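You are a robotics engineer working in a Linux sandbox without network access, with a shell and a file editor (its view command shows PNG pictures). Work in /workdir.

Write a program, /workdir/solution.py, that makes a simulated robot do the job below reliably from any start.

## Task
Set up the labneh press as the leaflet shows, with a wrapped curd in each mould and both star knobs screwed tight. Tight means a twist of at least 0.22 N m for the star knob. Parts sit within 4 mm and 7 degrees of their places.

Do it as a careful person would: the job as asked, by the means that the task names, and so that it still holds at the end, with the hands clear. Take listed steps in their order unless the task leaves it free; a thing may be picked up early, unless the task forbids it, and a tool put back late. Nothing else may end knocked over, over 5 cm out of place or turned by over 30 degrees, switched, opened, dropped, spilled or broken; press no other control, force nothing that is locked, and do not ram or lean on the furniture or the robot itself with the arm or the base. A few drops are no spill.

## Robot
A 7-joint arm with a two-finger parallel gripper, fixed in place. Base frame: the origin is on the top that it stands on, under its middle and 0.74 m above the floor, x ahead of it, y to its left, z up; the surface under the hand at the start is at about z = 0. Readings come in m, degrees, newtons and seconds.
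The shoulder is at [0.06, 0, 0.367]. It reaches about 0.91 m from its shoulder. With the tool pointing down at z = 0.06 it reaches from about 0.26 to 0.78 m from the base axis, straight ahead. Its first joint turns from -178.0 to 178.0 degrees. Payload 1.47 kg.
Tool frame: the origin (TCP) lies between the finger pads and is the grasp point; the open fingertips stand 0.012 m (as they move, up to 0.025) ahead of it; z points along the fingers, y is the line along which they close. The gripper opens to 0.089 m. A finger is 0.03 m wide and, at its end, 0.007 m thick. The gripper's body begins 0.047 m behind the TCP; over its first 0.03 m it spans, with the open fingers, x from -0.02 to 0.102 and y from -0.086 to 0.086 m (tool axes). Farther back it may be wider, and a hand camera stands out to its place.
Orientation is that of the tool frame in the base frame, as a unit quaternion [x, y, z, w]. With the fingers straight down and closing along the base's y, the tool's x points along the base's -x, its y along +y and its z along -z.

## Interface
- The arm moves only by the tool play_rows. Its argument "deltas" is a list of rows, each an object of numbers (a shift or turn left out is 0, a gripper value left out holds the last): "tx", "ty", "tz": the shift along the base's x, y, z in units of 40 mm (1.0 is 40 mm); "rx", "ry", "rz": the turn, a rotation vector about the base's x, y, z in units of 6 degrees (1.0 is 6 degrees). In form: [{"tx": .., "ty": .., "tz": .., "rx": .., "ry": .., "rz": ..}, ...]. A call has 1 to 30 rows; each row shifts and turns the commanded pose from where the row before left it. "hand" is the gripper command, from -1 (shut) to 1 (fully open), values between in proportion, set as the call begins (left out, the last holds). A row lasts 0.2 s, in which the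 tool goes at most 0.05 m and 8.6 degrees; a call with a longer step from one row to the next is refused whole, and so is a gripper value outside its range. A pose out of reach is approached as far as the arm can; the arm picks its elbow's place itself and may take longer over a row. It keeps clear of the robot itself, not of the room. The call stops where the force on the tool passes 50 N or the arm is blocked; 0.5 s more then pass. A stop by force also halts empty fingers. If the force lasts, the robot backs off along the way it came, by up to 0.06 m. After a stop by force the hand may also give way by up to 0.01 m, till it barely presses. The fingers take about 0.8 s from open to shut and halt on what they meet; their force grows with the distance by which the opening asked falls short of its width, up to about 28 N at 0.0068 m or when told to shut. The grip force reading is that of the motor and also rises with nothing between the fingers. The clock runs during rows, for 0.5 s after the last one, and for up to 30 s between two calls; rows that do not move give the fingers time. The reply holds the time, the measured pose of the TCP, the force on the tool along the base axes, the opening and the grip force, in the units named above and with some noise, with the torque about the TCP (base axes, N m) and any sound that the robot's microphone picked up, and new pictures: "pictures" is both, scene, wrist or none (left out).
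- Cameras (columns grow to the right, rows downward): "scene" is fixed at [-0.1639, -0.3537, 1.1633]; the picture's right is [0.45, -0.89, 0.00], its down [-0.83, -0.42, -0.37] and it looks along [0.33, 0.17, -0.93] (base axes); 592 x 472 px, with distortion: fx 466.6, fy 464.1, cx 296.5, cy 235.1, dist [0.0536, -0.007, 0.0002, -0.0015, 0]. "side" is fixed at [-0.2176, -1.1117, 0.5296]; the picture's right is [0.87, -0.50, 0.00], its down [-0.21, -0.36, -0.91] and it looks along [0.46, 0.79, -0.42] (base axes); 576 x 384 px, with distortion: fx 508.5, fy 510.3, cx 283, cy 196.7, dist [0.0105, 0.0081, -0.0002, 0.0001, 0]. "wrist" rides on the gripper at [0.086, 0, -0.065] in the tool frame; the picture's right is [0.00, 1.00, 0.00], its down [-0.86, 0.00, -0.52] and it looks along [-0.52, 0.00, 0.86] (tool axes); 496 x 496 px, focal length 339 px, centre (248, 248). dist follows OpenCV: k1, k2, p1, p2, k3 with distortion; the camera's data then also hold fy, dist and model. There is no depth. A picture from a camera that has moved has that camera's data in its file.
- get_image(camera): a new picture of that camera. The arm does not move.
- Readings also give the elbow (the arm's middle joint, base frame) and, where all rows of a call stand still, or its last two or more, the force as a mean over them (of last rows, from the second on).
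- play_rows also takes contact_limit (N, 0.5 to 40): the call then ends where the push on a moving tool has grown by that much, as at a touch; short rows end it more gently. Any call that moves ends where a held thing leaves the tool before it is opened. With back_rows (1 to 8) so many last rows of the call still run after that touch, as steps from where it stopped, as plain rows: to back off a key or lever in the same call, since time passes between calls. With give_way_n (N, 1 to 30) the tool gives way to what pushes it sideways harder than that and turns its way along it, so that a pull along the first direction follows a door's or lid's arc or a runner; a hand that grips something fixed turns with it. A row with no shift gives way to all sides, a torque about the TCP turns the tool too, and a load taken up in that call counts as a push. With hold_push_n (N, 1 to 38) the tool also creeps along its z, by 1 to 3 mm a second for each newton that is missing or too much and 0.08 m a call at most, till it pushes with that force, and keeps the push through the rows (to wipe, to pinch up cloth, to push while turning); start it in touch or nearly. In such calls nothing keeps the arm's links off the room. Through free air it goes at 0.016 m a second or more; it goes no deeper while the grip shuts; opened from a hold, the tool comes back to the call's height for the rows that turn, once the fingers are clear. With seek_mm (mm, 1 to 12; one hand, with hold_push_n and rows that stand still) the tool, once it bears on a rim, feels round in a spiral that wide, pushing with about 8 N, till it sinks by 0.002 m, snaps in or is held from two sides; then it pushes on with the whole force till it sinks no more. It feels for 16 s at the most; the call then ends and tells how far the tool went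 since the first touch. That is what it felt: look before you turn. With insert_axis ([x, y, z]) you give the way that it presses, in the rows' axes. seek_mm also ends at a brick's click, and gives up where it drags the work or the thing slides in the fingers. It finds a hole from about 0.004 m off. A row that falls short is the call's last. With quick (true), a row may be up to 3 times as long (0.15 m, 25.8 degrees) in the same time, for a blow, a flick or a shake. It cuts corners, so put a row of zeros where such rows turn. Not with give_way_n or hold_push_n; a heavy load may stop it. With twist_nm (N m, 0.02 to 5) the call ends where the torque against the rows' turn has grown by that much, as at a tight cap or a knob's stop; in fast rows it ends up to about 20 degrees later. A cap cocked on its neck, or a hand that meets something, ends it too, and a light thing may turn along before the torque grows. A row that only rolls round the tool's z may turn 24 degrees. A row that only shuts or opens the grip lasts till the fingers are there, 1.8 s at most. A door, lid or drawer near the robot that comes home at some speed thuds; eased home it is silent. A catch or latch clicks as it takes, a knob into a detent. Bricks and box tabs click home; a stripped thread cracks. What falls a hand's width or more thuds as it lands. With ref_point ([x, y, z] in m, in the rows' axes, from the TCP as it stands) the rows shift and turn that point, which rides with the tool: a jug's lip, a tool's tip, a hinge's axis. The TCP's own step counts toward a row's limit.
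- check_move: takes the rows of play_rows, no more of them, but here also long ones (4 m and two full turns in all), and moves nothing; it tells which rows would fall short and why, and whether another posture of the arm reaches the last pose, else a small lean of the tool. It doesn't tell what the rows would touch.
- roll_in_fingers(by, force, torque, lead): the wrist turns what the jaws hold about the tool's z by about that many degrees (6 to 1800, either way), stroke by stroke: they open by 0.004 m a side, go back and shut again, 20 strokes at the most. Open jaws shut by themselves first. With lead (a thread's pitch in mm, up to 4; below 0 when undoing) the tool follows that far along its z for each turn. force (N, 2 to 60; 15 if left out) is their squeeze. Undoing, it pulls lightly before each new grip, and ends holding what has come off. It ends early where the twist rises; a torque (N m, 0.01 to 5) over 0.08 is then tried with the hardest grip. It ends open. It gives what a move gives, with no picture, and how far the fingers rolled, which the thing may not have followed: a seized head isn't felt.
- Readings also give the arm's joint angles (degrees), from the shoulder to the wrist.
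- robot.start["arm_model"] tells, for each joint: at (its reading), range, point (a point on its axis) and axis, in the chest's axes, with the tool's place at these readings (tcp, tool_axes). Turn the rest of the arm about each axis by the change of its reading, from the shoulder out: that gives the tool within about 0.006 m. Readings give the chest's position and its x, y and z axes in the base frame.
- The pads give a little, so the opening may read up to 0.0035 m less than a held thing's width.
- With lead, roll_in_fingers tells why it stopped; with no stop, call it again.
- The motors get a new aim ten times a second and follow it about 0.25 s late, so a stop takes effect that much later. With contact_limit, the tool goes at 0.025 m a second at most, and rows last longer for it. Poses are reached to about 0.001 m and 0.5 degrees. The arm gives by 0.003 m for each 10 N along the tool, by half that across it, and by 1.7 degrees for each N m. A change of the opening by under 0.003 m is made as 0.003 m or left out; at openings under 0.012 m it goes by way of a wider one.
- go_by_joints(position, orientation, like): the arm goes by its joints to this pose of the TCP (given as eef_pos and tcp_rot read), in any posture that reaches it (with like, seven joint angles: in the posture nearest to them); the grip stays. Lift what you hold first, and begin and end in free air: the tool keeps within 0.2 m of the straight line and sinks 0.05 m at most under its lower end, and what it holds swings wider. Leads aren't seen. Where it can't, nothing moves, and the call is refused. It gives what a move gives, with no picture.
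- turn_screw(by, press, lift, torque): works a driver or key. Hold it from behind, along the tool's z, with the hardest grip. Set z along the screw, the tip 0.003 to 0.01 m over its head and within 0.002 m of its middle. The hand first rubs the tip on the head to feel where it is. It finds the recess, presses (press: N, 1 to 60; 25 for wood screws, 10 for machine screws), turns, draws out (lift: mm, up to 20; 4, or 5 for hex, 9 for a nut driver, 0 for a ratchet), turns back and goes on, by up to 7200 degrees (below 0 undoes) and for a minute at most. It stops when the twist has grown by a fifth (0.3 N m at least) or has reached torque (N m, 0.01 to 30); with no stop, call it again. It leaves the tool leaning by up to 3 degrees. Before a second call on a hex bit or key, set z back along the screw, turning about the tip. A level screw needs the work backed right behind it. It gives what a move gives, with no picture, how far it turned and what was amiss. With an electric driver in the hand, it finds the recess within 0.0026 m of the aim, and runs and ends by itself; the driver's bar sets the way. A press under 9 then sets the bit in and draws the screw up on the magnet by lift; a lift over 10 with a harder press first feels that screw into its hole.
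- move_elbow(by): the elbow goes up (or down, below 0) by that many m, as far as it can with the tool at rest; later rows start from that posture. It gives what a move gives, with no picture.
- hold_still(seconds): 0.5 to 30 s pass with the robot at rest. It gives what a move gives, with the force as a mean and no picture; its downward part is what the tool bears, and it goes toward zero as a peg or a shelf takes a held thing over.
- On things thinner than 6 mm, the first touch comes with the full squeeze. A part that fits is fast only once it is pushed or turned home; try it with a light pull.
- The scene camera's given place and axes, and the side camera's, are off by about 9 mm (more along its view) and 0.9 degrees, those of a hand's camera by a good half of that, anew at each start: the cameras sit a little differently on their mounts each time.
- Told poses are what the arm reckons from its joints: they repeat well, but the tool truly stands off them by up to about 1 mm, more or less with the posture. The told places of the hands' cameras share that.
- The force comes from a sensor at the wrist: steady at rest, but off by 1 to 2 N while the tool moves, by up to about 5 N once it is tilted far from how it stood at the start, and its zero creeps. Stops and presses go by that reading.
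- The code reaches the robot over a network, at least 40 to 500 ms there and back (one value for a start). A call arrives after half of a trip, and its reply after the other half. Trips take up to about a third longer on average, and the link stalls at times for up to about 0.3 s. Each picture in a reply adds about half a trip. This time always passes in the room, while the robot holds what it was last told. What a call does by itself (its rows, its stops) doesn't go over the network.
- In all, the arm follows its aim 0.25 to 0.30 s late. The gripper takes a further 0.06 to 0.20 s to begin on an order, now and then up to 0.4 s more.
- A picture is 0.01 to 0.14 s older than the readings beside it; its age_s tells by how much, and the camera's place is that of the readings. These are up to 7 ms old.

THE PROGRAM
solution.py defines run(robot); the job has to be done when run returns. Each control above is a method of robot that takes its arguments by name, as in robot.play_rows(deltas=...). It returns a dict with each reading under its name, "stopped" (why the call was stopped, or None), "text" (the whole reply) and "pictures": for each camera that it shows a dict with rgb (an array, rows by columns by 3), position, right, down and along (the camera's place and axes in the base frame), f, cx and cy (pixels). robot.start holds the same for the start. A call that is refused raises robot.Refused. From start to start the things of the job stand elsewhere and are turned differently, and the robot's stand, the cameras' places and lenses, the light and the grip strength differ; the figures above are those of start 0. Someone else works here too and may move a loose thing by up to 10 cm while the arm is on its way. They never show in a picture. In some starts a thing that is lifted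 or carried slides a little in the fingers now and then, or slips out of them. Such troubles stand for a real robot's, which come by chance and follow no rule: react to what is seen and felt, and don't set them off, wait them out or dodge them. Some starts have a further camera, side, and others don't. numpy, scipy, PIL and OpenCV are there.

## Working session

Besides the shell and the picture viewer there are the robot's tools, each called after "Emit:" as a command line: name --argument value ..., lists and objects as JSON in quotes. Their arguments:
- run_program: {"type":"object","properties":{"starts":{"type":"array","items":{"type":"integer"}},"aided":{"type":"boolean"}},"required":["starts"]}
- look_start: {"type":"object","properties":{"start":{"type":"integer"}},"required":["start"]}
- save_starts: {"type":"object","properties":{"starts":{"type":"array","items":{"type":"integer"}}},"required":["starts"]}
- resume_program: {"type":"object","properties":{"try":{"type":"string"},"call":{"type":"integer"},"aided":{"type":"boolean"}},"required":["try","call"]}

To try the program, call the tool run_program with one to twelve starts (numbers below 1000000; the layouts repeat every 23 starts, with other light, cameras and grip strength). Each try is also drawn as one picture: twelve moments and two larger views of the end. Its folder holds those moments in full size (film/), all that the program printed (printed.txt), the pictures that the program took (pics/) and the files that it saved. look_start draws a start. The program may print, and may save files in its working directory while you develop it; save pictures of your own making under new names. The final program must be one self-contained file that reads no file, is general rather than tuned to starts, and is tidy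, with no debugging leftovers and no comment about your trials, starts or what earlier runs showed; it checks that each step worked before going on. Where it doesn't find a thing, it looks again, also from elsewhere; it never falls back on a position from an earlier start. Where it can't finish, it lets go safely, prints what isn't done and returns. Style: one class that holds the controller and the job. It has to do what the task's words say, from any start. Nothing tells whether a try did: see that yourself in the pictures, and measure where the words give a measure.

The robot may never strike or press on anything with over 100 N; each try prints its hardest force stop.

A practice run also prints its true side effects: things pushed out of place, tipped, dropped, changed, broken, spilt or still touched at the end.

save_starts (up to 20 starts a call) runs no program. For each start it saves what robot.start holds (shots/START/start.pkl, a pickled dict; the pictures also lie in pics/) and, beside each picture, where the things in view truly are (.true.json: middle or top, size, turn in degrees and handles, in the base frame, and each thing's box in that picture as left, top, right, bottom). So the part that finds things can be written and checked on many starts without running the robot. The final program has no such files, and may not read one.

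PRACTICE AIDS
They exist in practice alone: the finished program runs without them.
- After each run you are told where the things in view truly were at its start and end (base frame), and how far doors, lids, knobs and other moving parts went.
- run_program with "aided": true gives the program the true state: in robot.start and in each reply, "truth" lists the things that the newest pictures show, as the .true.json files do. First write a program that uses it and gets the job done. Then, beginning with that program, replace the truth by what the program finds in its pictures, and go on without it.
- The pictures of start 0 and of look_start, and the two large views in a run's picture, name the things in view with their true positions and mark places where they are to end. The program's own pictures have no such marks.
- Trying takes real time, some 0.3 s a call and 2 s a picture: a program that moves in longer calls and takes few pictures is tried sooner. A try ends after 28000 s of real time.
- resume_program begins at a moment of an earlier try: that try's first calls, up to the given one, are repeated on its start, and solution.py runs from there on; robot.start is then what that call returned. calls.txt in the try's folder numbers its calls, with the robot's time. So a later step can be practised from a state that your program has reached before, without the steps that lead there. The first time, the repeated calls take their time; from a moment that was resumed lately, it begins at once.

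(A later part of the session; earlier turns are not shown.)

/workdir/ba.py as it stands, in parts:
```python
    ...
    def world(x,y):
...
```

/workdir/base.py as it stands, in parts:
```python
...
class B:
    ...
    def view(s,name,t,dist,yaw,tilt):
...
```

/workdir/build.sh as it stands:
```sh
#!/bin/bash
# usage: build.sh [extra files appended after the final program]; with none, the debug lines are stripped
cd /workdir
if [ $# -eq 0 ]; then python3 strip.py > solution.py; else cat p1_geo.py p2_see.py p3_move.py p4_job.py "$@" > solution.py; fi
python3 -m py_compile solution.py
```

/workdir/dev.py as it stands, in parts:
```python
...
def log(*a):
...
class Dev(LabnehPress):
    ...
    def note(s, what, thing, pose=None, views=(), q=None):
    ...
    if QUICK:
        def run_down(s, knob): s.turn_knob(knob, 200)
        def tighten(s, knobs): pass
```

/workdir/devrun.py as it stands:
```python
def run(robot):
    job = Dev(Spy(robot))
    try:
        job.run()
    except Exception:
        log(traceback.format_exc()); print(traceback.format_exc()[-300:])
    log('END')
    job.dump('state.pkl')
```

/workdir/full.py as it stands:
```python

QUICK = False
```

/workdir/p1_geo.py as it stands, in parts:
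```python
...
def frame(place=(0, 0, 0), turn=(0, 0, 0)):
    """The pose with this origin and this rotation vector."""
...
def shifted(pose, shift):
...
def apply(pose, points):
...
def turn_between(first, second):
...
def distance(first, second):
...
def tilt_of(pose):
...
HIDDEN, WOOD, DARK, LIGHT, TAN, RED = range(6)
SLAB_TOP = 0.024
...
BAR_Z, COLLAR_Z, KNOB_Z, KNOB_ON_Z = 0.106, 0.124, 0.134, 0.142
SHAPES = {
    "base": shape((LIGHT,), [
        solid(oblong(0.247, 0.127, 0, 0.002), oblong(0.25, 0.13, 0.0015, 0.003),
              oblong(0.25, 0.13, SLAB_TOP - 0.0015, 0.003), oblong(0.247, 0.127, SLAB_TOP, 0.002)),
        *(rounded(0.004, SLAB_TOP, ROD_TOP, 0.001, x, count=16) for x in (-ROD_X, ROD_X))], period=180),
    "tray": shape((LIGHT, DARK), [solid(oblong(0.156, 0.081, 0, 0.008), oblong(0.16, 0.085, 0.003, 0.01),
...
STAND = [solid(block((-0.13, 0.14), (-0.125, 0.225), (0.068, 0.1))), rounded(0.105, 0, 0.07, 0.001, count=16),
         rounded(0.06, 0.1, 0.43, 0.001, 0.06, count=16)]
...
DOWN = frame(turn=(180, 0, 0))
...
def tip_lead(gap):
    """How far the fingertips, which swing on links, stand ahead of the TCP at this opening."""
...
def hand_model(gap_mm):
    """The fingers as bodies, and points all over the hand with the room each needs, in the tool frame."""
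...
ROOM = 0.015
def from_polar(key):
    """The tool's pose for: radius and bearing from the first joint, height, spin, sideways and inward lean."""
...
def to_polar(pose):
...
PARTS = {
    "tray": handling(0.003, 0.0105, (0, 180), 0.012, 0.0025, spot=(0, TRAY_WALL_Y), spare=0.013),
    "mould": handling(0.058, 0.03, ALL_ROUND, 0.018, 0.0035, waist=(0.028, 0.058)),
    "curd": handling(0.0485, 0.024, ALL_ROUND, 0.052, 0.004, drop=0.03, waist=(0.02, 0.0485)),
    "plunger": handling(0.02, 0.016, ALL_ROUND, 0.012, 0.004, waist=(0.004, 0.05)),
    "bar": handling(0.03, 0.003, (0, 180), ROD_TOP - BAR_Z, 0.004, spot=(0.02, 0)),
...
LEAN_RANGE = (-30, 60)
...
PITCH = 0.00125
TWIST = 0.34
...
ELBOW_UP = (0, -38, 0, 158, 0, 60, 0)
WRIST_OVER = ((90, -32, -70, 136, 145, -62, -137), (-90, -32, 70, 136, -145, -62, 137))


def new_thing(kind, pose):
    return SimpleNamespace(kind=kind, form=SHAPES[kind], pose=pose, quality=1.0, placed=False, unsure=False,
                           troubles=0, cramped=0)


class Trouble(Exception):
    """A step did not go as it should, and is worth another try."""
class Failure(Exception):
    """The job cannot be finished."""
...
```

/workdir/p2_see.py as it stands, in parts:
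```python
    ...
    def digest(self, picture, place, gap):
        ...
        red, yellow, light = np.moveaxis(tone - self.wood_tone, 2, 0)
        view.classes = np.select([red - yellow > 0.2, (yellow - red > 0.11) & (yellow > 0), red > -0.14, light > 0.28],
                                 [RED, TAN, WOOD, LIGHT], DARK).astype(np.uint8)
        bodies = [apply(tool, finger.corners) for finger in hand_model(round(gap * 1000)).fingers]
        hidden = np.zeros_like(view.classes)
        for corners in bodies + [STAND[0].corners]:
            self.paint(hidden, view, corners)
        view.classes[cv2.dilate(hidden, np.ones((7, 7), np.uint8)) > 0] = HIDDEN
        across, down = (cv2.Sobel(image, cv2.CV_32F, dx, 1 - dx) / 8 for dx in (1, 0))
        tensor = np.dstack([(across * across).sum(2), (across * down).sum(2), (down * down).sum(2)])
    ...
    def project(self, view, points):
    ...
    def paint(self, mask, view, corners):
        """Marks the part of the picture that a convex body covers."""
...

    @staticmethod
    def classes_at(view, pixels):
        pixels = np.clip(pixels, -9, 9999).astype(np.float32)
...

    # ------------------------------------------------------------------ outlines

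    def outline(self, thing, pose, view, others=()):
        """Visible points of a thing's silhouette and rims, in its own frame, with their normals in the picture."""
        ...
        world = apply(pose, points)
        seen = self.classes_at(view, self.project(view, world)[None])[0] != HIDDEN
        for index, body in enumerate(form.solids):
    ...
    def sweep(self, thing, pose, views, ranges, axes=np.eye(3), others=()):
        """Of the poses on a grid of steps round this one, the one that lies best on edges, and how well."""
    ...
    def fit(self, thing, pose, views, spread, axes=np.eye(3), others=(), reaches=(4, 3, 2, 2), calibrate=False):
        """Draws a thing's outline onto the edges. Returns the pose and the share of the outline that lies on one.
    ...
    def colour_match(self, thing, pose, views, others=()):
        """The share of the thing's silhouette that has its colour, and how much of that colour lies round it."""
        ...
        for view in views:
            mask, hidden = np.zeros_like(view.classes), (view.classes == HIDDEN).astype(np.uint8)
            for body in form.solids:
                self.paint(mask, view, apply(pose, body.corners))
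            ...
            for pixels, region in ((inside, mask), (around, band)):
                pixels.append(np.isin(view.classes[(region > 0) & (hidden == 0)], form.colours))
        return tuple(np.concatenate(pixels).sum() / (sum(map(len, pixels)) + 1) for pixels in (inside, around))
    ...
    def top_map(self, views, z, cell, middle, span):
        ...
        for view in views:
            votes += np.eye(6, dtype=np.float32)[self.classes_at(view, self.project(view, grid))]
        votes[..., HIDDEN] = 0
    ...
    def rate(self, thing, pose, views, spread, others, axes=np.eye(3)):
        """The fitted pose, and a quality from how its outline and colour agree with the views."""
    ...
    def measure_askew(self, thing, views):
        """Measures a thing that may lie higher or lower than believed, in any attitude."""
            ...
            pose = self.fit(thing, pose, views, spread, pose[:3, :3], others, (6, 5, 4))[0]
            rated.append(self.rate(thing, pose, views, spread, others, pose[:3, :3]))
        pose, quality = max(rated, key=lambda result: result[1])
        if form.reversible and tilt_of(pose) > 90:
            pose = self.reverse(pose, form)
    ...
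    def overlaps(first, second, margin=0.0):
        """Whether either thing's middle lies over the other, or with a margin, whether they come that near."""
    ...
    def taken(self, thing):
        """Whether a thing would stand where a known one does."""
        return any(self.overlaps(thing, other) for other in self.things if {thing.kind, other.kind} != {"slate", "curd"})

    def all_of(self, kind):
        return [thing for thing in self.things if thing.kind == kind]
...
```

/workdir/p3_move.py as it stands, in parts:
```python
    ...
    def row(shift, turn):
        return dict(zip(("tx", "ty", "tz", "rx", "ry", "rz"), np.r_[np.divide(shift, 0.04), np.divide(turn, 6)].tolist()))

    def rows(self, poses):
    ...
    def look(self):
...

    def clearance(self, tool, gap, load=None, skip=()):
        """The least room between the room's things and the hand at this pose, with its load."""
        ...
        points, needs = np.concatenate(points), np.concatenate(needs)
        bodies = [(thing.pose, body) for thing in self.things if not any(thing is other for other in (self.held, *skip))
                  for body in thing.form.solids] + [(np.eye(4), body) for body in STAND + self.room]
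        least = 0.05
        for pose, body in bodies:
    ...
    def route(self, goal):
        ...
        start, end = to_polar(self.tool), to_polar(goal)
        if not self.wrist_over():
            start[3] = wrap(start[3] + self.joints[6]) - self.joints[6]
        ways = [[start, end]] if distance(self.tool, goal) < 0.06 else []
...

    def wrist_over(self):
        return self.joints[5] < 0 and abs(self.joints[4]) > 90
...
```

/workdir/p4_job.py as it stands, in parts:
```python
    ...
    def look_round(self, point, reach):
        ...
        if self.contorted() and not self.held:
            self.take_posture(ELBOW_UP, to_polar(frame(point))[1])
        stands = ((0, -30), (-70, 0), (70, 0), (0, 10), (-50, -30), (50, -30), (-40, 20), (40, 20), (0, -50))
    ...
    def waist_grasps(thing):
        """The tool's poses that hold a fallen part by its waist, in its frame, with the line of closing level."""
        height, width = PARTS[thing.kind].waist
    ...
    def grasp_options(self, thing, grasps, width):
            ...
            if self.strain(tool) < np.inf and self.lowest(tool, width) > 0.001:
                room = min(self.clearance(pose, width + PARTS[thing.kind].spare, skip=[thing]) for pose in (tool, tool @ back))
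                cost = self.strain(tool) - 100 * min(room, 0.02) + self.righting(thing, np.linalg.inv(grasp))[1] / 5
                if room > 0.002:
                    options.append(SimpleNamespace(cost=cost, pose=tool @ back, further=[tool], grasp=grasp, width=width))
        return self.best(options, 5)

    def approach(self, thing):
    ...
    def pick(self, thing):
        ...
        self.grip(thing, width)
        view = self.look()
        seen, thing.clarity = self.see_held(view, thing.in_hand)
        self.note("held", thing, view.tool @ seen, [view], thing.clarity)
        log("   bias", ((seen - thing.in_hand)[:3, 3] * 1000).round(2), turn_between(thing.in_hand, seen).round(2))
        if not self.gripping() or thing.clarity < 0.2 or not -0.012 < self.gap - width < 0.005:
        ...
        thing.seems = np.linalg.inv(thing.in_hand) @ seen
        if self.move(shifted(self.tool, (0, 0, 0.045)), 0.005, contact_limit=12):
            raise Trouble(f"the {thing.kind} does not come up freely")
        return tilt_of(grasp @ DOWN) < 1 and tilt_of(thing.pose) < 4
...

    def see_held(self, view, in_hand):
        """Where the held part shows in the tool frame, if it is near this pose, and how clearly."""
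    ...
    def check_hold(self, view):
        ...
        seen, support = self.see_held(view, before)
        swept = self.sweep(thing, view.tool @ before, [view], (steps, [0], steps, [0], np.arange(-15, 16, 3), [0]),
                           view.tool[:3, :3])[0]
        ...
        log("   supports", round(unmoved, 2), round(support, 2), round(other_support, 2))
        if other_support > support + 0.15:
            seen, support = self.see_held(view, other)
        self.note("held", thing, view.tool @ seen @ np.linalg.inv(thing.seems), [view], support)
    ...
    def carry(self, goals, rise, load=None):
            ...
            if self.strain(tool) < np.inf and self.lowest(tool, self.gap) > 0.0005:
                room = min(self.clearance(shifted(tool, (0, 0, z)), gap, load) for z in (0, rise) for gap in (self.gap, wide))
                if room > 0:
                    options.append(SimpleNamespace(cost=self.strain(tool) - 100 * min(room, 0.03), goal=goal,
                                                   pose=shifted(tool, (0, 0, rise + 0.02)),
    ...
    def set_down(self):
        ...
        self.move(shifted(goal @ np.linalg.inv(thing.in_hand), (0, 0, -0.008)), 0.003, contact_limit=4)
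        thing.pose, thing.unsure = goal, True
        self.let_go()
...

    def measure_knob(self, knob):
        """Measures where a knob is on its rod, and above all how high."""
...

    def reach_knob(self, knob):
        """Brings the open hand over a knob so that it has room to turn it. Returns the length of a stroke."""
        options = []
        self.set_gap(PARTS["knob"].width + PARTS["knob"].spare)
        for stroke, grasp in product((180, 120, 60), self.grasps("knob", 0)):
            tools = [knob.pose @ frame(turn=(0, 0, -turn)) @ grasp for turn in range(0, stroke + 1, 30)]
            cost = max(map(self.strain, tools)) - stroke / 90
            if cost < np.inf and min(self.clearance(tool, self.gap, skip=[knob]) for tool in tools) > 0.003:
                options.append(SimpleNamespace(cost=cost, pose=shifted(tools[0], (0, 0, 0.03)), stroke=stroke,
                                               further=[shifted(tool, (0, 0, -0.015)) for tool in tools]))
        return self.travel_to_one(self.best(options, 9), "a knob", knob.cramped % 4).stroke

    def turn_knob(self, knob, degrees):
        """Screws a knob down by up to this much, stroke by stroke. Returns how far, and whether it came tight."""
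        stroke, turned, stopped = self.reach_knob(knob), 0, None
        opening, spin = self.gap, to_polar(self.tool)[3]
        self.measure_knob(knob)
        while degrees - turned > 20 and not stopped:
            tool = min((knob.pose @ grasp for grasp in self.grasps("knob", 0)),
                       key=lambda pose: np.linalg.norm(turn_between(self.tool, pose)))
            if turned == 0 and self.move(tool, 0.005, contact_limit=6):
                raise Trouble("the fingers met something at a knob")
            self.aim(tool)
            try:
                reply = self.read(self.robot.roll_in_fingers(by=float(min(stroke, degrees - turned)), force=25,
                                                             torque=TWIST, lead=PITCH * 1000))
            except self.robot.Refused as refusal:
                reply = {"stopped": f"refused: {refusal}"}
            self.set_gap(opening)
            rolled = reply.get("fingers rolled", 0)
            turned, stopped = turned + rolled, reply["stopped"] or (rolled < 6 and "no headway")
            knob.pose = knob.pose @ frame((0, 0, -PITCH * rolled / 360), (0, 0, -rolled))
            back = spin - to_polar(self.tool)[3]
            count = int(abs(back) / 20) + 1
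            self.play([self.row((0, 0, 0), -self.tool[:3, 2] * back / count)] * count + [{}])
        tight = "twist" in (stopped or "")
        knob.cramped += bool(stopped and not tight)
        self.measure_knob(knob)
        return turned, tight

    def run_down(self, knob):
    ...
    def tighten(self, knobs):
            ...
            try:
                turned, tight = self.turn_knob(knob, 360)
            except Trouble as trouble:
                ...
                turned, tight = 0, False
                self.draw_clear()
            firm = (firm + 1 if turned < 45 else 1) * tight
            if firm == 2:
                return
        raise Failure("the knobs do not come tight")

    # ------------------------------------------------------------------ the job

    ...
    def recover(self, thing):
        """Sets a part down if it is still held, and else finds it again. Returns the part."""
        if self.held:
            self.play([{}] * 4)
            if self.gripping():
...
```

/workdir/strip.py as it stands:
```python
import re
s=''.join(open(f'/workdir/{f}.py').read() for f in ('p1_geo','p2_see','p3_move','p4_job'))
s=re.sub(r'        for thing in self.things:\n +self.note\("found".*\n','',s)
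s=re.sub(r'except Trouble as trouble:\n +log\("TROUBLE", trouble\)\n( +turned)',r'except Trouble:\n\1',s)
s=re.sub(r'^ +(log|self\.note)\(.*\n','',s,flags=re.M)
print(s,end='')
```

```bash
cd /workdir && cat > ed.py <<'EOF'
def sub(f, a, b, n=1):
    s = open('/workdir/' + f).read()
    assert s.count(a) == n, (f, s.count(a), a[:60])
    open('/workdir/' + f, 'w').write(s.replace(a, b))
def between(f, a, b, new):
    s = open('/workdir/' + f).read()
    assert s.count(a) == 1, (f, s.count(a), a)
    i = s.index(a); k = s.index(b, i + 1) if b else len(s)
    open('/workdir/' + f, 'w').write(s[:i] + new + s[k:])
P1, P2, P3, P4 = 'p1_geo.py', 'p2_see.py', 'p3_move.py', 'p4_job.py'
EOF
cat > /tmp/e1.py <<'EOF'
import sys; sys.path.insert(0,'/workdir')
from ed import *
# ---- p1
sub(P1,'drop=0.03, waist','drop=0.033, waist')
sub(P1,'''WRIST_OVER = ((90, -32, -70, 136, 145, -62, -137), (-90, -32, 70, 136, -145, -62, 137))
''','''WRIST_OVER = (90, -32, -70, 136, 145, -62, -137)
FLIP_OVER = (15, -30, -15, 145, 105, 25, -95)
FLIP_BACK = (15, -30, -15, 145, 75, -25, -65)
''')
sub(P1,"troubles=0, cramped=0)","troubles=0, cramped=0, seat=None)")
# ---- p2
between(P2,'''        view.classes = np.select(''','''        across, down =''','''        classes = np.select([red - yellow > 0.2, (yellow - red > 0.11) & (yellow > 0), red > -0.14, light > 0.28],
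                            [RED, TAN, WOOD, LIGHT], DARK).astype(np.uint8)
        fingers = [apply(tool, finger.corners) for finger in hand_model(round(gap * 1000)).fingers]
        view.aloft = self.hide(classes, view, fingers)
        view.aground = self.hide(view.aloft, view, [STAND[0].corners])
''')
between(P2,'''    @staticmethod
    def classes_at''','''    # ------------------------------------------------------------------ outlines''','''    def hide(self, classes, view, bodies):
        """The colour classes without what these convex bodies cover."""
        hidden = np.zeros_like(classes)
        for corners in bodies:
            self.paint(hidden, view, corners)
        return np.where(cv2.dilate(hidden, np.ones((7, 7), np.uint8)) > 0, HIDDEN, classes).astype(np.uint8)

    @staticmethod
    def classes_for(view, z):
        """A view's colour classes for things at this height; low ones may lie behind the robot's stand."""
        return view.aloft if z > 0.05 else view.aground

    def classes_at(self, view, points, z):
        pixels = np.clip(self.project(view, points), -9, 9999).astype(np.float32)
        return cv2.remap(self.classes_for(view, z), pixels[..., 0], pixels[..., 1], cv2.INTER_NEAREST,
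                         borderValue=HIDDEN)

''')
sub(P2,"self.classes_at(view, self.project(view, world)[None])[0]","self.classes_at(view, world[None], pose[2, 3])[0]")
sub(P2,"""            mask, hidden = np.zeros_like(view.classes), (view.classes == HIDDEN).astype(np.uint8)
""","""            classes = self.classes_for(view, pose[2, 3])
            mask, hidden = np.zeros_like(classes), (classes == HIDDEN).astype(np.uint8)
""")
sub(P2,"np.isin(view.classes[(region","np.isin(classes[(region")
sub(P2,"self.classes_at(view, self.project(view, grid))]","self.classes_at(view, grid, z)]")
sub(P2,'''            rated.append(self.rate(thing, pose, views, spread, others, pose[:3, :3]))
        pose, quality = max(rated, key=lambda result: result[1])
''','''            pose, quality = self.rate(thing, pose, views, spread, others, pose[:3, :3])
            explained = sum(len(self.outline(thing, pose, view, others)[0]) for view in views)
            rated.append((quality * np.sqrt(explained), pose, quality))
        _, pose, quality = max(rated, key=lambda result: result[0])
''')
sub(P2,'''        return any(self.overlaps(thing, other) for other in self.things if {thing.kind, other.kind} != {"slate", "curd"})
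''','''        return any(self.overlaps(thing, other) for other in self.things
                   if {thing.kind, other.kind} != {"slate", "curd"})
''')
# ---- p3
sub(P3,'''        return dict(zip(("tx", "ty", "tz", "rx", "ry", "rz"), np.r_[np.divide(shift, 0.04), np.divide(turn, 6)].tolist()))
''','''        units = np.r_[np.divide(shift, 0.04), np.divide(turn, 6)]
        return dict(zip(("tx", "ty", "tz", "rx", "ry", "rz"), units.tolist()))
''')
sub(P3,'''        bodies = [(thing.pose, body) for thing in self.things if not any(thing is other for other in (self.held, *skip))
                  for body in thing.form.solids] + [(np.eye(4), body) for body in STAND + self.room]
''','''        bodies = [(thing.pose, body) for thing in self.things if thing is not self.held and thing is not skip
                  for body in thing.form.solids] + [(np.eye(4), body) for body in STAND + self.room]
''')
sub(P3,"load=None, skip=()):","load=None, skip=None):")
sub(P3,"if not self.wrist_over():\n            start[3]","if not self.wrist_side():\n            start[3]")
between(P3,'''    def wrist_over(self):''','''    @staticmethod
    def best(''','''    def wrist_side(self):
        """0 in the usual posture; 1 or -1 with the wrist turned over, which reaches nearer to the robot."""
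        return np.sign(self.joints[4]) * (self.joints[5] < 0 and abs(self.joints[4]) > 90)

    def contorted(self):
        """Whether the elbow or the wrist has swung far out of the arm's plane."""
        return max(abs(self.joints[[2, 4]])) > 50

    def steer(self, joints):
        """Leads the arm by rows toward these joint angles, till its wrist has them."""
        for _ in range(8):
            change = joints - self.joints
            if abs(change[4:6]).max() < 10:
                return
            change *= min(1, 30 / abs(change).max())
            mend = self.tool @ np.linalg.inv(self.tool_at(self.joints))
            poses = [mend @ self.tool_at(self.joints + change * share) for share in np.arange(1, 9) / 8]
            if min(map(self.room_at, poses)) < ROOM or self.follow(poses):
                raise Trouble("the wrist has no room to turn over")

    def flip_wrist(self, side, gate, end):
        """Takes the sixth joint through zero, on the way by a gate to an end posture."""
        mirror, swing = np.resize((side, 1), 7), np.eye(7)[0] * to_polar(self.tool)[1]
        self.steer(gate * mirror + swing)
        self.steer(np.r_[self.joints[:5], np.sign(end[5]) * 35, self.joints[6]])
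        self.steer(end * mirror + swing)

    def raise_elbow(self):
        """Brings the arm into its plane, in steps small enough to foresee its way."""
        joints = ELBOW_UP + np.eye(7)[0] * to_polar(self.tool)[1]
        way = np.linspace(self.joints, joints, 4 * int(abs(joints - self.joints).max() / 50) + 5)[1:]
        tools = [self.tool_at(angles) for angles in way]
        if min(map(self.room_at, tools)) > ROOM:
            for angles, tool in zip(way[3::4], tools[3::4]):
                turn = Rotation.from_matrix(tool[:3, :3]).as_quat()
                with suppress(self.robot.Refused):
                    self.read(self.robot.go_by_joints(position=tool[:3, 3].tolist(), orientation=turn.tolist(),
                                                      like=angles.tolist()))
            self.play([{}] * 2)

    def take_posture(self, side, bearing):
        """Puts the wrist to this side, high over the table."""
        key = to_polar(self.tool)
        for gate in ((0.27, bearing, 0.27, 0, 0, 0), (0.27, key[1], 0.27, 0, 0, 0),
                     (np.clip(key[0], 0.24, 0.5), key[1], 0.27, *key[3:])):
            if self.travel(from_polar(gate)):
                break
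        if self.wrist_side() not in (0, side):
            self.flip_wrist(self.wrist_side(), FLIP_BACK, ELBOW_UP)
        if not self.wrist_side():
            self.raise_elbow()
            if side:
                self.flip_wrist(side, FLIP_OVER, WRIST_OVER)

    def postures_for(self, pose):
        """The wrist's sides with which to try for a pose, the best first; None is the arm as it stands."""
        radius, bearing, z = to_polar(pose)[:3]
        over = [1, -1] if bearing < 0 else [-1, 1]
        if radius < 0.205 and z > 0.14:
            return [None, 0, *over] if self.wrist_side() else [*over, 0]
        sides = [0, *over] if radius < 0.3 else [0]
        stay = self.held or not self.contorted() or distance(self.tool, pose) < 0.06
        return [None, *sides] if stay else sides

    def travel_to_one(self, options, what, skip=0):
        """Goes to the first option that can be reached, in another posture if need be, and returns it.

        An option has a pose and further poses that have to be reachable from there. So many of
        the postures are skipped at first.
        """
        sides = self.postures_for(options[0].pose) if options else []
        for side in islice(cycle(sides), skip, skip + len(sides)):
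            if side is not None:
                self.take_posture(side, to_polar(options[0].pose)[1])
            for option in options:
                if self.travel(option.pose, option.further):
                    return option
        raise Trouble(f"{what} is out of reach")

''')
# ---- p4
sub(P4,"self.take_posture(ELBOW_UP, to_polar","self.take_posture(0, to_polar")
between(P4,'''        """The tool's poses that hold a fallen part''','''    @staticmethod
    def righting''','''        """The tool's poses that hold a fallen part by its waist, in its frame."""
        height, width = PARTS[thing.kind].waist
        heading = np.degrees(np.arctan2(thing.pose[1, 2], thing.pose[0, 2]))
        waist = np.linalg.inv(thing.pose) @ frame(apply(thing.pose, (0, 0, height)), (0, 0, heading))
        rolls = range(0, 180, 30) if tilt_of(thing.pose) > 165 else (0, 22, -22)
        return [frame(turn=(0, 0, roll)) @ waist @ frame(turn=(0, 0, yaw)) @ DOWN
                @ frame(turn=(0, lean, 0)) @ frame((0, 0, 0.007 - tip_lead(width)))
                for roll, yaw, lean in product(rolls, (0, 180), range(LEAN_RANGE[0], LEAN_RANGE[1] + 1, 15))]

''')
sub(P4,'''                room = min(self.clearance(pose, width + PARTS[thing.kind].spare, skip=[thing]) for pose in (tool, tool @ back))
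''','''                gap = width + PARTS[thing.kind].spare
                room = min(self.clearance(pose, gap, skip=thing) for pose in (tool, tool @ back))
''')
sub(P4,'''                    options.append(SimpleNamespace(cost=cost, pose=tool @ back, further=[tool], grasp=grasp, width=width))
''','''                    options.append(SimpleNamespace(cost=cost, pose=tool @ back, further=[tool], grasp=grasp,
                                                   width=width))
''')
sub(P4,'''        view = self.look()
        seen, thing.clarity''','''        view = self.look()
        if thing.kind == "mould":
            self.centre_camera(view)
        seen, thing.clarity''')
sub(P4,'''        if self.move(shifted(self.tool, (0, 0, 0.045)), 0.005, contact_limit=12):
            raise''','''        gripped = self.tool
        if self.move(shifted(gripped, (0, 0, 0.045)), 0.005, contact_limit=8):
            self.move(gripped, 0.005, contact_limit=12)
            self.let_go()
            raise''')
between(P4,'''    def see_held(''','''        swept = self.sweep(thing, view.tool @ before''','''    def centre_camera(self, view):
        """Corrects the camera's sideways place by the held part, which the fingers have centred."""
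        pose = view.tool @ self.held.in_hand
        seen, support = self.fit(self.held, pose, [view], (0.003, 0.003, 0.003, 0, 0, 0), reaches=(9, 6, 3, 2))
        log("   centre", round((seen - pose)[:3, 3] @ view.tool[:3, 1] * 1000, 2), round(support, 2))
        if support > 0.6:
            self.mount[1, 3] -= (seen - pose)[:3, 3] @ view.tool[:3, 1]

    def see_held(self, view, in_hand, spread=(0.003, 0.0007, 0.003, 0, 4, 0.5)):
        """Where the held part shows in the tool frame, if it is near this pose, and how clearly."""
        pose, support = self.fit(self.held, view.tool @ in_hand, [view], spread, view.tool[:3, :3])
        return np.linalg.inv(view.tool) @ pose, support * self.colour_match(self.held, pose, [view])[0]

    def check_hold(self, view):
        """Follows a slide of the held part in the fingers. Returns whether it was a large one."""
        thing, steps = self.held, np.linspace(-0.014, 0.014, 29)
        before = thing.in_hand @ thing.seems
        unmoved = self.see_held(view, before, np.zeros(6))[1]
        seen, support = self.see_held(view, before)
''')
sub(P4,'''                room = min(self.clearance(shifted(tool, (0, 0, z)), gap, load) for z in (0, rise) for gap in (self.gap, wide))
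''','''                room = min(self.clearance(shifted(tool, (0, 0, z)), gap, load)
                           for z, gap in product((0, rise), (self.gap, wide)))
''')
sub(P4,"thing.pose, thing.unsure = goal, True","thing.pose, thing.unsure = goal, thing.troubles > 0 or tilt_of(goal) > 5")
between(P4,'''    def measure_knob(''','''    # ------------------------------------------------------------------ the job''','''    def reach_knob(self, knob):
        """Brings the open hand over a knob, at the end of a stroke that has room.

        Returns the stroke's length and the spin at which it begins.
        """
        options = []
        self.set_gap(PARTS["knob"].width + PARTS["knob"].spare)
        for stroke, grasp in product((180, 120, 60), self.grasps("knob", 0)):
            tools = [knob.pose @ frame(turn=(0, 0, turn)) @ grasp for turn in range(0, stroke + 1, 30)]
            cost = max(map(self.strain, tools)) - stroke / 90
            if cost < np.inf and min(self.clearance(tool, self.gap, skip=knob) for tool in tools) > 0.003:
                options.append(SimpleNamespace(cost=cost, pose=shifted(tools[0], (0, 0, 0.03)), stroke=stroke,
                                               further=[shifted(tool, (0, 0, -0.015)) for tool in tools]))
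        option = self.travel_to_one(self.best(options, 18), "a knob", knob.cramped)
        return option.stroke, to_polar(option.further[-1])[3]

    def wind_back(self, knob, spin):
        """Rolls the open hand back to this spin, and measures the knob from both ends of that roll."""
        views, back = [self.look()], spin - to_polar(self.tool)[3]
        count, steps = int(abs(back) / 20) + 1, np.linspace(-0.005, 0.005, 11)
        self.play([self.row((0, 0, 0), -self.tool[:3, 2] * back / count)] * count + [{}] * 2)
        views.append(self.look())
        pose = self.sweep(knob, knob.pose, views, (steps, steps, steps, [0], [0], range(-30, 30, 10)))[0]
        pose, quality = self.rate(knob, pose, views, (0.002, 0.002, 0.002, 0, 0, 5), ())
        self.note("knob", knob, pose, views, quality)
        if quality < 0.25:
            raise Trouble("a knob is not on its rod")
        knob.pose = pose
        knob.seat = knob.seat or KNOB_Z + np.clip(pose[2, 3] - KNOB_ON_Z, -0.003, 0.003)

    def turn_knob(self, knob, degrees, short):
        """Screws a knob down by up to this much, but to this far short of its seat. Returns whether it came tight."""
        (stroke, spin), opening = self.reach_knob(knob), self.gap
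        for index in range(degrees // stroke):
            self.wind_back(knob, spin)
            left = (knob.pose[2, 3] - knob.seat - short) / PITCH * 360
            if left < stroke / 2:
                break
            tool = min((knob.pose @ grasp for grasp in self.grasps("knob", 0)),
                       key=lambda pose: np.linalg.norm(turn_between(self.tool, pose)))
            if index == 0 and self.move(tool, 0.005, contact_limit=6):
                raise Trouble("the fingers met something at a knob")
            self.aim(tool)
            try:
                reply = self.read(self.robot.roll_in_fingers(by=stroke, force=25, torque=TWIST, lead=PITCH * 1000))
            except self.robot.Refused as refusal:
                reply = {"stopped": f"refused: {refusal}"}
            self.set_gap(opening)
            rolled, stopped = reply.get("fingers rolled", 0), reply["stopped"] or ""
            knob.pose = knob.pose @ frame((0, 0, -PITCH * rolled / 360), (0, 0, -rolled))
            if "twist" in stopped:
                return True
            if stopped or rolled < 6:
                knob.cramped += 1
                break
        return False

    def run_down(self, knob):
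        """Screws a knob down till it is just above its collar; further down it would tip the bar."""
        for _ in range(4):
            tight = self.turn_knob(knob, 3240, 0.001)
            if knob.pose[2, 3] - knob.seat < (0.0045 if tight else 0.0016):
                return
        raise Failure("a knob does not go down its rod")

    def tighten(self, knobs):
        """Turns the knobs by turns till both are tight, and the first still is."""
        firm = 0
        for knob in islice(cycle(knobs), 20):
            try:
                firm = firm + 1 if self.turn_knob(knob, 360, -SLAB_TOP) else 0
            except Trouble as trouble:
                log("TROUBLE", trouble)
                firm = 0
                self.draw_clear()
                self.find_press()
            if firm == 3:
                return
        raise Failure("the knobs do not come tight")

''')
sub(P4,'''        """Sets a part down if it is still held, and else finds it again. Returns the part."""
''','''        """Sets a part down if it is still held, and else finds it again. Returns the part."""
        thing.troubles += 1
''')
sub(P4,'''        self.draw_clear()
        self.things = [other for''','''        self.draw_clear()
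        if thing.placed:
            self.find_press()
        self.things = [other for''')
sub('strip.py',r"\n( +turned)",r"\n( +firm)")
sub('dev.py',"def run_down(s, knob): s.turn_knob(knob, 200)","def run_down(s, knob): s.turn_knob(knob, 360, 0)")
EOF
python3 /tmp/e1.py && ./build.sh && awk 'length>120' solution.py | cut -c1-60; grep -n "skip=\[" p?_*.py; grep -n "\.classes\b" *.py | head
```

```text
(no output)
```

```bash
cd /workdir && cat > /tmp/e2.py <<'EOF'
import sys; sys.path.insert(0,'/workdir')
from ed import *
sub(P3,"return [None, 0, *over] if self.wrist_side() else [*over, 0]","return [None, *over, 0] if self.wrist_side() else [*over, 0]")
sub(P4,"def turn_knob(self, knob, degrees, short):","def turn_knob(self, knob, degrees, short=-np.inf):")
sub(P4,"self.turn_knob(knob, 360, -SLAB_TOP)","self.turn_knob(knob, 360)")
EOF
python3 /tmp/e2.py && cat > /tmp/t1.py <<'EOF'
import os; os.chdir('/workdir'); import sys; sys.path.insert(0,'/workdir')
from tl import *
from collections import defaultdict
for s in (1,2,3,6):
    j=new(s); out=defaultdict(list)
    for f in sorted(glob.glob(f'runs/018_start{s}/v*.pkl')):
        v=load(j,f,True)
        if not v.p['held']: continue
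        k,ih=v.p['held']; j.held=T(k,v.tool@ih)
        pose,sup=j.fit(j.held,v.tool@ih,[v],(0.003,0.0007,0.003,0,4,.5),v.tool[:3,:3])
        out[k].append('%.2f/%.2f'%(sup,j.colour_match(j.held,pose,[v])[0]))
    for k in out: print(s,k,' '.join(out[k][:14]))
EOF
python3 /tmp/t1.py
```

```text
1 tray 0.52/0.98 0.76/1.00
1 mould 0.98/0.99 0.97/1.00 0.91/0.98 0.90/1.00
1 curd 0.48/0.36 0.52/0.55 0.62/0.45 0.63/0.38 0.66/0.29 0.45/0.27 0.43/0.56
1 plunger 0.82/0.97 0.88/0.96 0.86/0.96 0.81/0.96
1 bar 0.61/0.96 0.53/0.91
1 collar 0.97/0.99 0.94/0.97 0.99/1.00 0.22/0.79 0.95/0.99 1.00/0.98 0.98/0.98 0.98/1.00 0.97/0.97
1 knob 0.66/0.62 0.80/0.65 0.69/0.61 0.68/0.62 0.20/0.52 0.28/0.54 0.66/0.60 0.77/0.61 0.85/0.63 0.82/0.63
2 tray 0.89/0.98 0.79/1.00
2 mould 0.95/0.99 0.91/1.00 0.93/0.97 0.88/1.00
2 curd 0.49/0.31 0.50/0.64 0.52/0.23 0.60/0.76
2 plunger 0.77/0.97 0.85/0.96 0.75/0.82 0.82/0.92
2 bar 0.87/0.80 0.85/0.95
2 collar 0.70/0.99 1.00/0.97 0.97/1.00 0.98/0.97 0.95/1.00 0.97/0.97 0.94/0.99 0.94/0.97 0.94/0.99 0.94/0.97 0.92/1.00 0.94/0.97 0.97/1.00 0.97/0.97
3 tray 0.88/0.98 0.84/1.00 0.88/1.00 0.89/0.99 0.87/1.00
3 mould 1.00/0.95 0.95/1.00 0.90/1.00 0.57/0.99 0.94/0.84 0.95/0.96 0.83/1.00 0.73/1.00 0.87/0.92 0.90/0.95 0.92/0.97 0.92/0.98 0.93/1.00 0.93/1.00
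6 tray 0.84/0.98 0.67/1.00
6 mould 0.93/0.99 0.93/1.00 0.96/0.99 0.90/1.00
6 curd 0.44/0.55 0.39/0.58 0.52/0.33 0.62/0.71 0.63/0.35 0.32/0.52 0.52/0.36 0.64/0.88
6 plunger 0.95/0.95 0.89/0.96 0.85/0.83 0.74/0.96
6 bar 0.81/0.97 0.81/0.93
6 collar 0.97/1.00 1.00/1.00 0.87/0.99 0.31/0.76 0.93/1.00 0.97/0.99
6 knob 0.69/0.57 0.79/0.78 0.51/0.46 0.62/0.47 0.59/0.59 0.63/0.64
```

```bash
cd /workdir && cat > /tmp/e3.py <<'EOF'
import sys; sys.path.insert(0,'/workdir')
from ed import *
sub(P4,"pose, support * self.colour_match(self.held, pose, [view])[0]","pose, support")
sub(P4,"""        if other_support > support + 0.15:
""","""        colour, other_colour = (self.colour_match(thing, view.tool @ pose, [view])[0] for pose in (seen, other))
        if other_support > support + 0.15 and other_colour > colour - 0.05:
""")
EOF
python3 /tmp/e3.py; for k in tray mould curd plunger bar collar knob; do for w in hover placed; do echo $k $w $(cat runs/01[68]_start*/log.txt | grep "^$w $k" | sed -E 's/.* q ([0-9.]+).*/\1/' | sort -n | head -12 | tr '\n' ' '); done; done
```

```text
tray hover 0.51 0.52 0.52 0.53 0.53 0.55 0.56 0.59 0.60 0.63 0.67 0.83
tray placed 0.44 0.45 0.50 0.52 0.54 0.54 0.64 0.65 0.72 0.82 0.84 0.91
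mould hover 0.00 0.45 0.51 0.56 0.61 0.63 0.64 0.66 0.68 0.69 0.70 0.71
mould placed 0.58 0.63 0.65 0.65 0.70 0.70 0.72 0.74 0.80 0.81 0.83 0.84
curd hover 0.18 0.19 0.19 0.19 0.19 0.20 0.20 0.40 0.63 0.63 0.64 0.64
curd placed 0.35 0.46 0.54 0.54 0.55 0.56 0.62 0.64 0.66 0.66 0.68 0.69
plunger hover 0.00 0.41 0.74 0.78 0.79 0.79 0.81 0.81 0.81 0.82 0.83 0.87
plunger placed 0.55 0.57 0.59 0.61 0.62 0.64 0.64 0.66 0.67 0.68 0.68 0.69
bar hover 0.90 0.93 0.94 0.94 0.94 0.95 0.95 0.95 0.97 0.97 0.98 0.99
bar placed 0.88 0.90 0.90 0.91 0.91 0.91 0.92 0.93
collar hover 0.91 0.91 0.92 0.93 0.93 0.93 0.94 0.94 0.94 0.94 0.94 0.94
collar placed 0.56 0.62 0.62 0.63 0.65 0.65 0.67 0.67 0.69 0.69 0.69 0.70
knob hover 0.00 0.46 0.47 0.52 0.54 0.54 0.55 0.55 0.55 0.57 0.57 0.57
knob placed 0.27 0.48 0.48 0.49 0.53 0.53 0.58 0.60 0.60 0.60 0.60
```

```bash
cd /workdir && cat > /tmp/t2.py <<'EOF'
import os; os.chdir('/workdir'); import sys,re; sys.path.insert(0,'/workdir')
from tl import *
for s in (3,6,1):
    j=new(s); views=[]
    for l in open(f'runs/018_start{s}/log.txt'):
        if l.startswith('view'): views.append(int(l.split()[1]))
        if l.startswith('study'):
            kind=l.split()[1]
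            vs=[load(j,f'runs/018_start{s}/v{n:03d}.pkl',True) for n in views[-3:]]
            tr=vs[-1].p['truth']; tr=tr['things'] if isinstance(tr,dict) else tr
            p=np.array([float(x) for x in re.search(r'\[(.*?)\]',l).group(1).split()])
            o=min([o for o in tr if kind in o['name']],key=lambda o:np.linalg.norm(p-o['centre']))
            c=np.array(o['centre']); j.things=[t for t in j.things if not (t.kind==kind and np.linalg.norm(t.pose[:2,3]-c[:2])<.05)]
            th=T(kind,frame((c[0]+.003,c[1]-.002,max(0,c[2]-SHAPES[kind].height/2) if c[2]>.04 else 0)))
            pose,q=j.measure_askew(th,vs)
            print(s,kind,'true',o['tilt'],'old',re.search(r'tilt ([0-9.]+)',l).group(1),'new %.0f q %.2f'%(tilt_of(pose),q),((apply(pose,(0,0,th.form.height/2))-c)*1000).round(1))
EOF
python3 /tmp/t2.py
```

```text
3 tray true 0 old 0.0 new 0 q 0.28 [-0.2 -3.5 -0. ]
3 mould true 0 old 179.2 new 0 q 0.84 [ 0.3 -0.3  0. ]
3 mould true 90 old 90.1 new 90 q 0.90 [ 1.1  0.2 -0. ]
3 mould true 0 old 179.0 new 0 q 0.78 [ 1.2 -0.4  0. ]
3 mould true 0 old 179.2 new 0 q 0.84 [ 0.7 -0.   0. ]
3 mould true 90 old 90.7 new 90 q 0.90 [ 0.2 -0.3  0.2]
3 mould true 0 old 179.0 new 0 q 0.80 [ 0.5 -0.2 -0. ]
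3 mould true 90 old 90.8 new 89 q 0.91 [0.4 0.1 0.3]
3 mould true 0 old 179.3 new 0 q 0.90 [0.6 0.2 0. ]
3 mould true 90 old 90.0 new 90 q 0.92 [ 0.4  0.3 -0. ]
3 mould true 0 old 179.0 new 0 q 0.86 [ 0.4 -0.4 -0. ]
3 mould true 90 old 90.7 new 91 q 0.92 [0.3 0.2 0.3]
3 mould true 0 old 179.2 new 0 q 0.82 [ 1.2 -0.5 -0. ]
3 mould true 90 old 90.1 new 90 q 0.88 [ 1.2  0.5 -0. ]
3 mould true 0 old 179.1 new 0 q 0.85 [ 1.2 -0.   0. ]
3 mould true 90 old 90.8 new 91 q 0.92 [0.3 0.8 0.3]
3 mould true 0 old 179.4 new 0 q 0.89 [0.6 0.  0. ]
3 mould true 90 old 90.7 new 91 q 0.93 [0.3 0.5 0.3]
3 mould true 0 old 179.2 new 0 q 0.88 [1.1 0.1 0. ]
3 mould true 90 old 90.0 new 90 q 0.88 [ 0.7  0.2 -0. ]
3 mould true 0 old 179.3 new 0 q 0.89 [ 0.2 -0.3  0. ]
3 mould true 90 old 91.4 new 88 q 0.89 [0.6 0.3 1. ]
3 mould true 0 old 179.2 new 0 q 0.90 [ 0.6 -0.2  0. ]
3 mould true 90 old 88.0 new 88 q 0.89 [0.5 0.9 0.9]
3 mould true 180 old 179.0 new 179 q 0.97 [ 0.9 -0.5  0.5]
3 mould true 90 old 91.4 new 91 q 0.75 [0.6 0.7 0.7]
3 mould true 90 old 90.1 new 90 q 0.58 [ 0.1 -0.   1. ]
6 curd true 0 old 0.0 new 0 q 0.84 [0.5 0.6 0. ]
6 curd true 0 old 0.0 new 0 q 0.75 [ 0.6 -0.1 -0. ]
6 collar true 0 old 0.0 new 0 q 0.93 [-0.1  0.2  0. ]
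6 knob true 0 old 53.4 new 0 q 0.59 [-0.3  0.3 -0. ]
6 knob true 0 old 0.0 new 0 q 0.60 [-0.3  0.5  0. ]
6 knob true 0 old 0.0 new 0 q 0.60 [-0.6  0.2 -0.2]
1 curd true 22 old 21.1 new 21 q 0.77 [-0.4  0.1  0.5]
1 curd true 0 old 0.0 new 0 q 0.76 [-0.1  0.4  0. ]
1 curd true 0 old 0.0 new 0 q 0.72 [0.4 1.  0. ]
1 collar true 0 old 0.0 new 0 q 0.93 [-0.3  0.6  0. ]
1 collar true 0 old 0.0 new 0 q 0.89 [0.1 0.6 0. ]
1 knob true 0 old 0.0 new 0 q 0.60 [0.6 0.3 0. ]
1 knob true 0 old 0.0 new 0 q 0.52 [0.6 0.5 0.9]
1 knob true 0 old 97.2 new 0 q 0.34 [ 1.1 -0.   0.7]
1 knob true 0 old 17.2 new 0 q 0.42 [0.5 0.2 1.4]
1 knob true 0 old 82.1 new 0 q 0.24 [-1.6  0.1  1.1]
1 knob true 0 old 44.5 new 0 q 0.43 [-0.2  0.3  1.5]
1 knob true 0 old 28.2 new 0 q 0.00 [ 3. -2.  0.]
1 knob true 0 old 41.6 new 0 q 0.00 [ 3. -2.  0.]
1 knob true 0 old 45.9 new 0 q 0.00 [ 3. -2.  0.]
1 knob true 0 old 94.8 new 0 q 0.00 [ 3. -2.  0.]
1 knob true 0 old 41.9 new 0 q 0.00 [ 3. -2.  0.]
1 knob true 0 old 91.6 new 0 q 0.00 [ 3. -2.  0.]
```

```bash
cd /workdir && ./build.sh full.py dev.py devrun.py
```

```text
(no output)
```

Emit:
run_program --starts '[1,25,39,40]' --aided true

```text
start 1: the program ran to its end; ended at 2252 s after 856 calls; force stops 0; side effects: none; picture: runs/021_start1/film.png
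truly, at the start (base frame, m): press base middle [0.187, -0.199, 0.072], turned -96.0 degrees; whey tray middle [0.214, 0.09, 0.01], turned -93.0 degrees; press bar middle [0.302, 0.269, 0.009], turned -91.0 degrees; cheese mould middle [0.201, 0.423, 0.028], turned -165.0 degrees; wrapped curd middle [0.336, -0.022, 0.02], turned -67.0 degrees; wooden plunger middle [0.309, 0.079, 0.017], turned -163.0 degrees; thrust collar middle [0.3, -0.178, 0.005], turned 166.0 degrees; cheese mould middle [0.401, 0.145, 0.028], turned -26.0 degrees; wrapped curd middle [0.333, -0.44, 0.026], turned -129.0 degrees; wooden plunger middle [0.454, -0.004, 0.017], turned -169.0 degrees; thrust collar middle [0.389, -0.132, 0.005], turned -56.0 degrees; star knob middle [0.22, -0.552, 0.011], turned 32.0 degrees; star knob middle [0.091, -0.461, 0.011], turned -10.0 degrees; press leaflet middle [0.565, 0.362, 0.133], turned -92.0 degrees
truly, at the end (base frame, m): press base middle [0.186, -0.199, 0.072], turned -97.0 degrees; whey tray middle [0.187, -0.199, 0.034], turned 84.0 degrees; press bar middle [0.187, -0.199, 0.115], turned 83.0 degrees; cheese mould middle [0.191, -0.162, 0.056], turned 71.0 degrees; wrapped curd middle [0.182, -0.239, 0.052], turned -131.0 degrees; wooden plunger middle [0.183, -0.239, 0.089], turned 109.0 degrees; thrust collar middle [0.175, -0.299, 0.129], turned 131.0 degrees; cheese mould middle [0.182, -0.238, 0.056], turned -121.0 degrees; wrapped curd middle [0.191, -0.162, 0.052], turned -120.0 degrees; wooden plunger middle [0.191, -0.163, 0.089], turned 141.0 degrees; thrust collar middle [0.198, -0.1, 0.129], turned -79.0 degrees; star knob middle [0.198, -0.1, 0.145], turned -167.0 degrees; star knob middle [0.175, -0.298, 0.145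], turned 171.0 degrees; slate board middle [0.36, -0.354, 0.004], turned -84.0 degrees

start 25: the program ran to its end; ended at 52 s after 30 calls; force stops 0; side effects: none; picture: runs/021_start25/film.png
truly, at the start (base frame, m): press base middle [0.126, -0.252, 0.072], turned -43.0 degrees; whey tray middle [0.444, -0.229, 0.01], turned 172.0 degrees; press bar middle [0.35, 0.325, 0.009], turned 64.0 degrees; cheese mould middle [0.157, 0.265, 0.028], turned -116.0 degrees; wrapped curd middle [0.289, -0.533, 0.02], turned -95.0 degrees; wooden plunger middle [0.317, -0.013, 0.017], turned 165.0 degrees; thrust collar middle [0.182, -0.456, 0.005], turned -60.0 degrees; cheese mould middle [0.411, -0.081, 0.028], turned -36.0 degrees; wrapped curd middle [0.433, -0.514, 0.02], turned -179.0 degrees; wooden plunger middle [0.401, 0.102, 0.017], turned -55.0 degrees; thrust collar middle [0.425, -0.401, 0.005], turned -83.0 degrees; star knob middle [0.435, -0.62, 0.011], turned -114.0 degrees; star knob middle [0.256, -0.455, 0.011], turned -152.0 degrees; slate board middle [0.35, -0.415, 0.004], turned -90.0 degrees
truly, at the end (base frame, m): press base middle [0.126, -0.252, 0.072], turned -43.0 degrees; whey tray middle [0.444, -0.229, 0.01], turned 172.0 degrees; press bar middle [0.35, 0.325, 0.009], turned 64.0 degrees; cheese mould middle [0.157, 0.265, 0.028], turned -116.0 degrees; wrapped curd middle [0.289, -0.533, 0.02], turned -95.0 degrees; wooden plunger middle [0.317, -0.013, 0.017], turned 165.0 degrees; thrust collar middle [0.182, -0.456, 0.005], turned -60.0 degrees; cheese mould middle [0.411, -0.081, 0.028], turned -36.0 degrees; wrapped curd middle [0.433, -0.514, 0.02], turned -179.0 degrees; wooden plunger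 middle [0.401, 0.102, 0.017], turned -55.0 degrees; thrust collar middle [0.425, -0.401, 0.005], turned -83.0 degrees; star knob middle [0.435, -0.62, 0.011], turned -114.0 degrees; star knob middle [0.256, -0.455, 0.011], turned -152.0 degrees; press leaflet middle [0.559, 0.27, 0.133], turned -91.0 degrees
views)
    ~~~~~~~~~~~~~~~^^^^^^^
  File "solution.py", line 487, in find_table
    points = grid[labels == 1 + stats[1:, cv2.CC_STAT_AREA].argmax()][:, :2].astype(np.float32)
                                ~~~~~~~~~~~~~~~~~~~~~~~~~~~~~~~~~~^^
ValueError: attempt to get argmax of an empty sequence

start 39: the program ran to its end; ended at 66 s after 34 calls; force stops 0; side effects: none; picture: runs/021_start39/film.png
truly, at the start (base frame, m): press base middle [0.107, -0.191, 0.072], turned 2.0 degrees; whey tray middle [0.263, -0.009, 0.01], turned 179.0 degrees; press bar middle [0.309, 0.263, 0.009], turned -90.0 degrees; cheese mould middle [0.22, 0.506, 0.028], turned 167.0 degrees; wrapped curd middle [0.358, -0.469, 0.02], turned 44.0 degrees; wooden plunger middle [0.477, -0.083, 0.017], turned 51.0 degrees; thrust collar middle [0.382, -0.169, 0.005], turned 56.0 degrees; cheese mould middle [0.093, 0.262, 0.028], turned -95.0 degrees; wrapped curd middle [0.239, -0.307, 0.02], turned -16.0 degrees; wooden plunger middle [0.389, 0.134, 0.017], turned 142.0 degrees; thrust collar middle [0.241, -0.41, 0.005], turned -19.0 degrees; star knob middle [0.454, -0.194, 0.011], turned 37.0 degrees; star knob middle [0.499, -0.324, 0.011], turned -95.0 degrees; press leaflet middle [0.569, 0.364, 0.133], turned -92.0 degrees
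truly, at the end (base frame, m): press base middle [0.107, -0.191, 0.072], turned 2.0 degrees; whey tray middle [0.263, -0.009, 0.01], turned 179.0 degrees; press bar middle [0.309, 0.263, 0.009], turned -90.0 degrees; cheese mould middle [0.22, 0.506, 0.028], turned 167.0 degrees; wrapped curd middle [0.358, -0.469, 0.02], turned 44.0 degrees; wooden plunger middle [0.477, -0.083, 0.017], turned 51.0 degrees; thrust collar middle [0.382, -0.169, 0.005], turned 56.0 degrees; cheese mould middle [0.093, 0.262, 0.028], turned -95.0 degrees; wrapped curd middle [0.239, -0.307, 0.02], turned -16.0 degrees; wooden plunger middle [0.389, 0.134, 0.017], turned 142.0 degrees; thrust collar middle [0.241, -0.41, 0.005], turned -19.0 degrees; star knob middle [0.454, -0.194, 0.011], turned 37.0 degrees; star knob middle [0.499, -0.324, 0.011], turned -95.0 degrees; slate board middle [0.35, -0.315, 0.004], turned -90.0 degrees
Stopped because the arm was stopped on its way: the arm fell short. Not done: tray, mould, curd, plunger, bar, collar, knob, tightening the knobs

start 40: the program ran to its end; ended at 1558 s after 636 calls; force stops 0; side effects: none; picture: runs/021_start40/film.png
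truly, at the start (base frame, m): press base middle [0.123, -0.283, 0.072], turned 97.0 degrees; whey tray middle [0.203, 0.108, 0.01], turned -82.0 degrees; press bar middle [0.323, 0.183, 0.009], turned -87.0 degrees; cheese mould middle [0.137, 0.257, 0.028], turned -75.0 degrees; wrapped curd middle [0.454, -0.478, 0.02], turned -178.0 degrees; wooden plunger middle [0.37, 0.006, 0.017], turned -82.0 degrees; thrust collar middle [0.237, -0.502, 0.005], turned 72.0 degrees; cheese mould middle [0.456, -0.079, 0.028], turned 91.0 degrees; wrapped curd middle [0.407, -0.216, 0.02], turned 81.0 degrees; wooden plunger middle [0.394, 0.203, 0.017], turned -104.0 degrees; thrust collar middle [0.272, -0.234, 0.005], turned 123.0 degrees; star knob middle [0.28, -0.6, 0.011], turned -133.0 degrees; star knob middle [0.161, -0.574, 0.011], turned -164.0 degrees; slate board middle [0.35, -0.415, 0.004], turned -90.0 degrees
truly, at the end (base frame, m): press base middle [0.123, -0.282, 0.072], turned 97.0 degrees; whey tray middle [0.123, -0.282, 0.034], turned 97.0 degrees; press bar middle [0.123, -0.282, 0.115], turned 97.0 degrees; cheese mould middle [0.117, -0.245, 0.056], turned 125.0 degrees; wrapped curd middle [0.13, -0.32, 0.052], turned 144.0 degrees; wooden plunger middle [0.117, -0.246, 0.089], turned -165.0 degrees; thrust collar middle [0.111, -0.183, 0.129], turned 79.0 degrees; cheese mould middle [0.128, -0.32, 0.056], turned 68.0 degrees; wrapped curd middle [0.115, -0.245, 0.052], turned 25.0 degrees; wooden plunger middle [0.128, -0.32, 0.089], turned 144.0 degrees; thrust collar middle [0.136, -0.381, 0.129], turned 85.0 degrees; star knob middle [0.136, -0.381, 0.145], turned 70.0 degrees; star knob middle [0.111, -0.182, 0.145], turned -59.0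 degrees; slate board middle [0.35, -0.415, 0.004], turned -90.0 degrees
```

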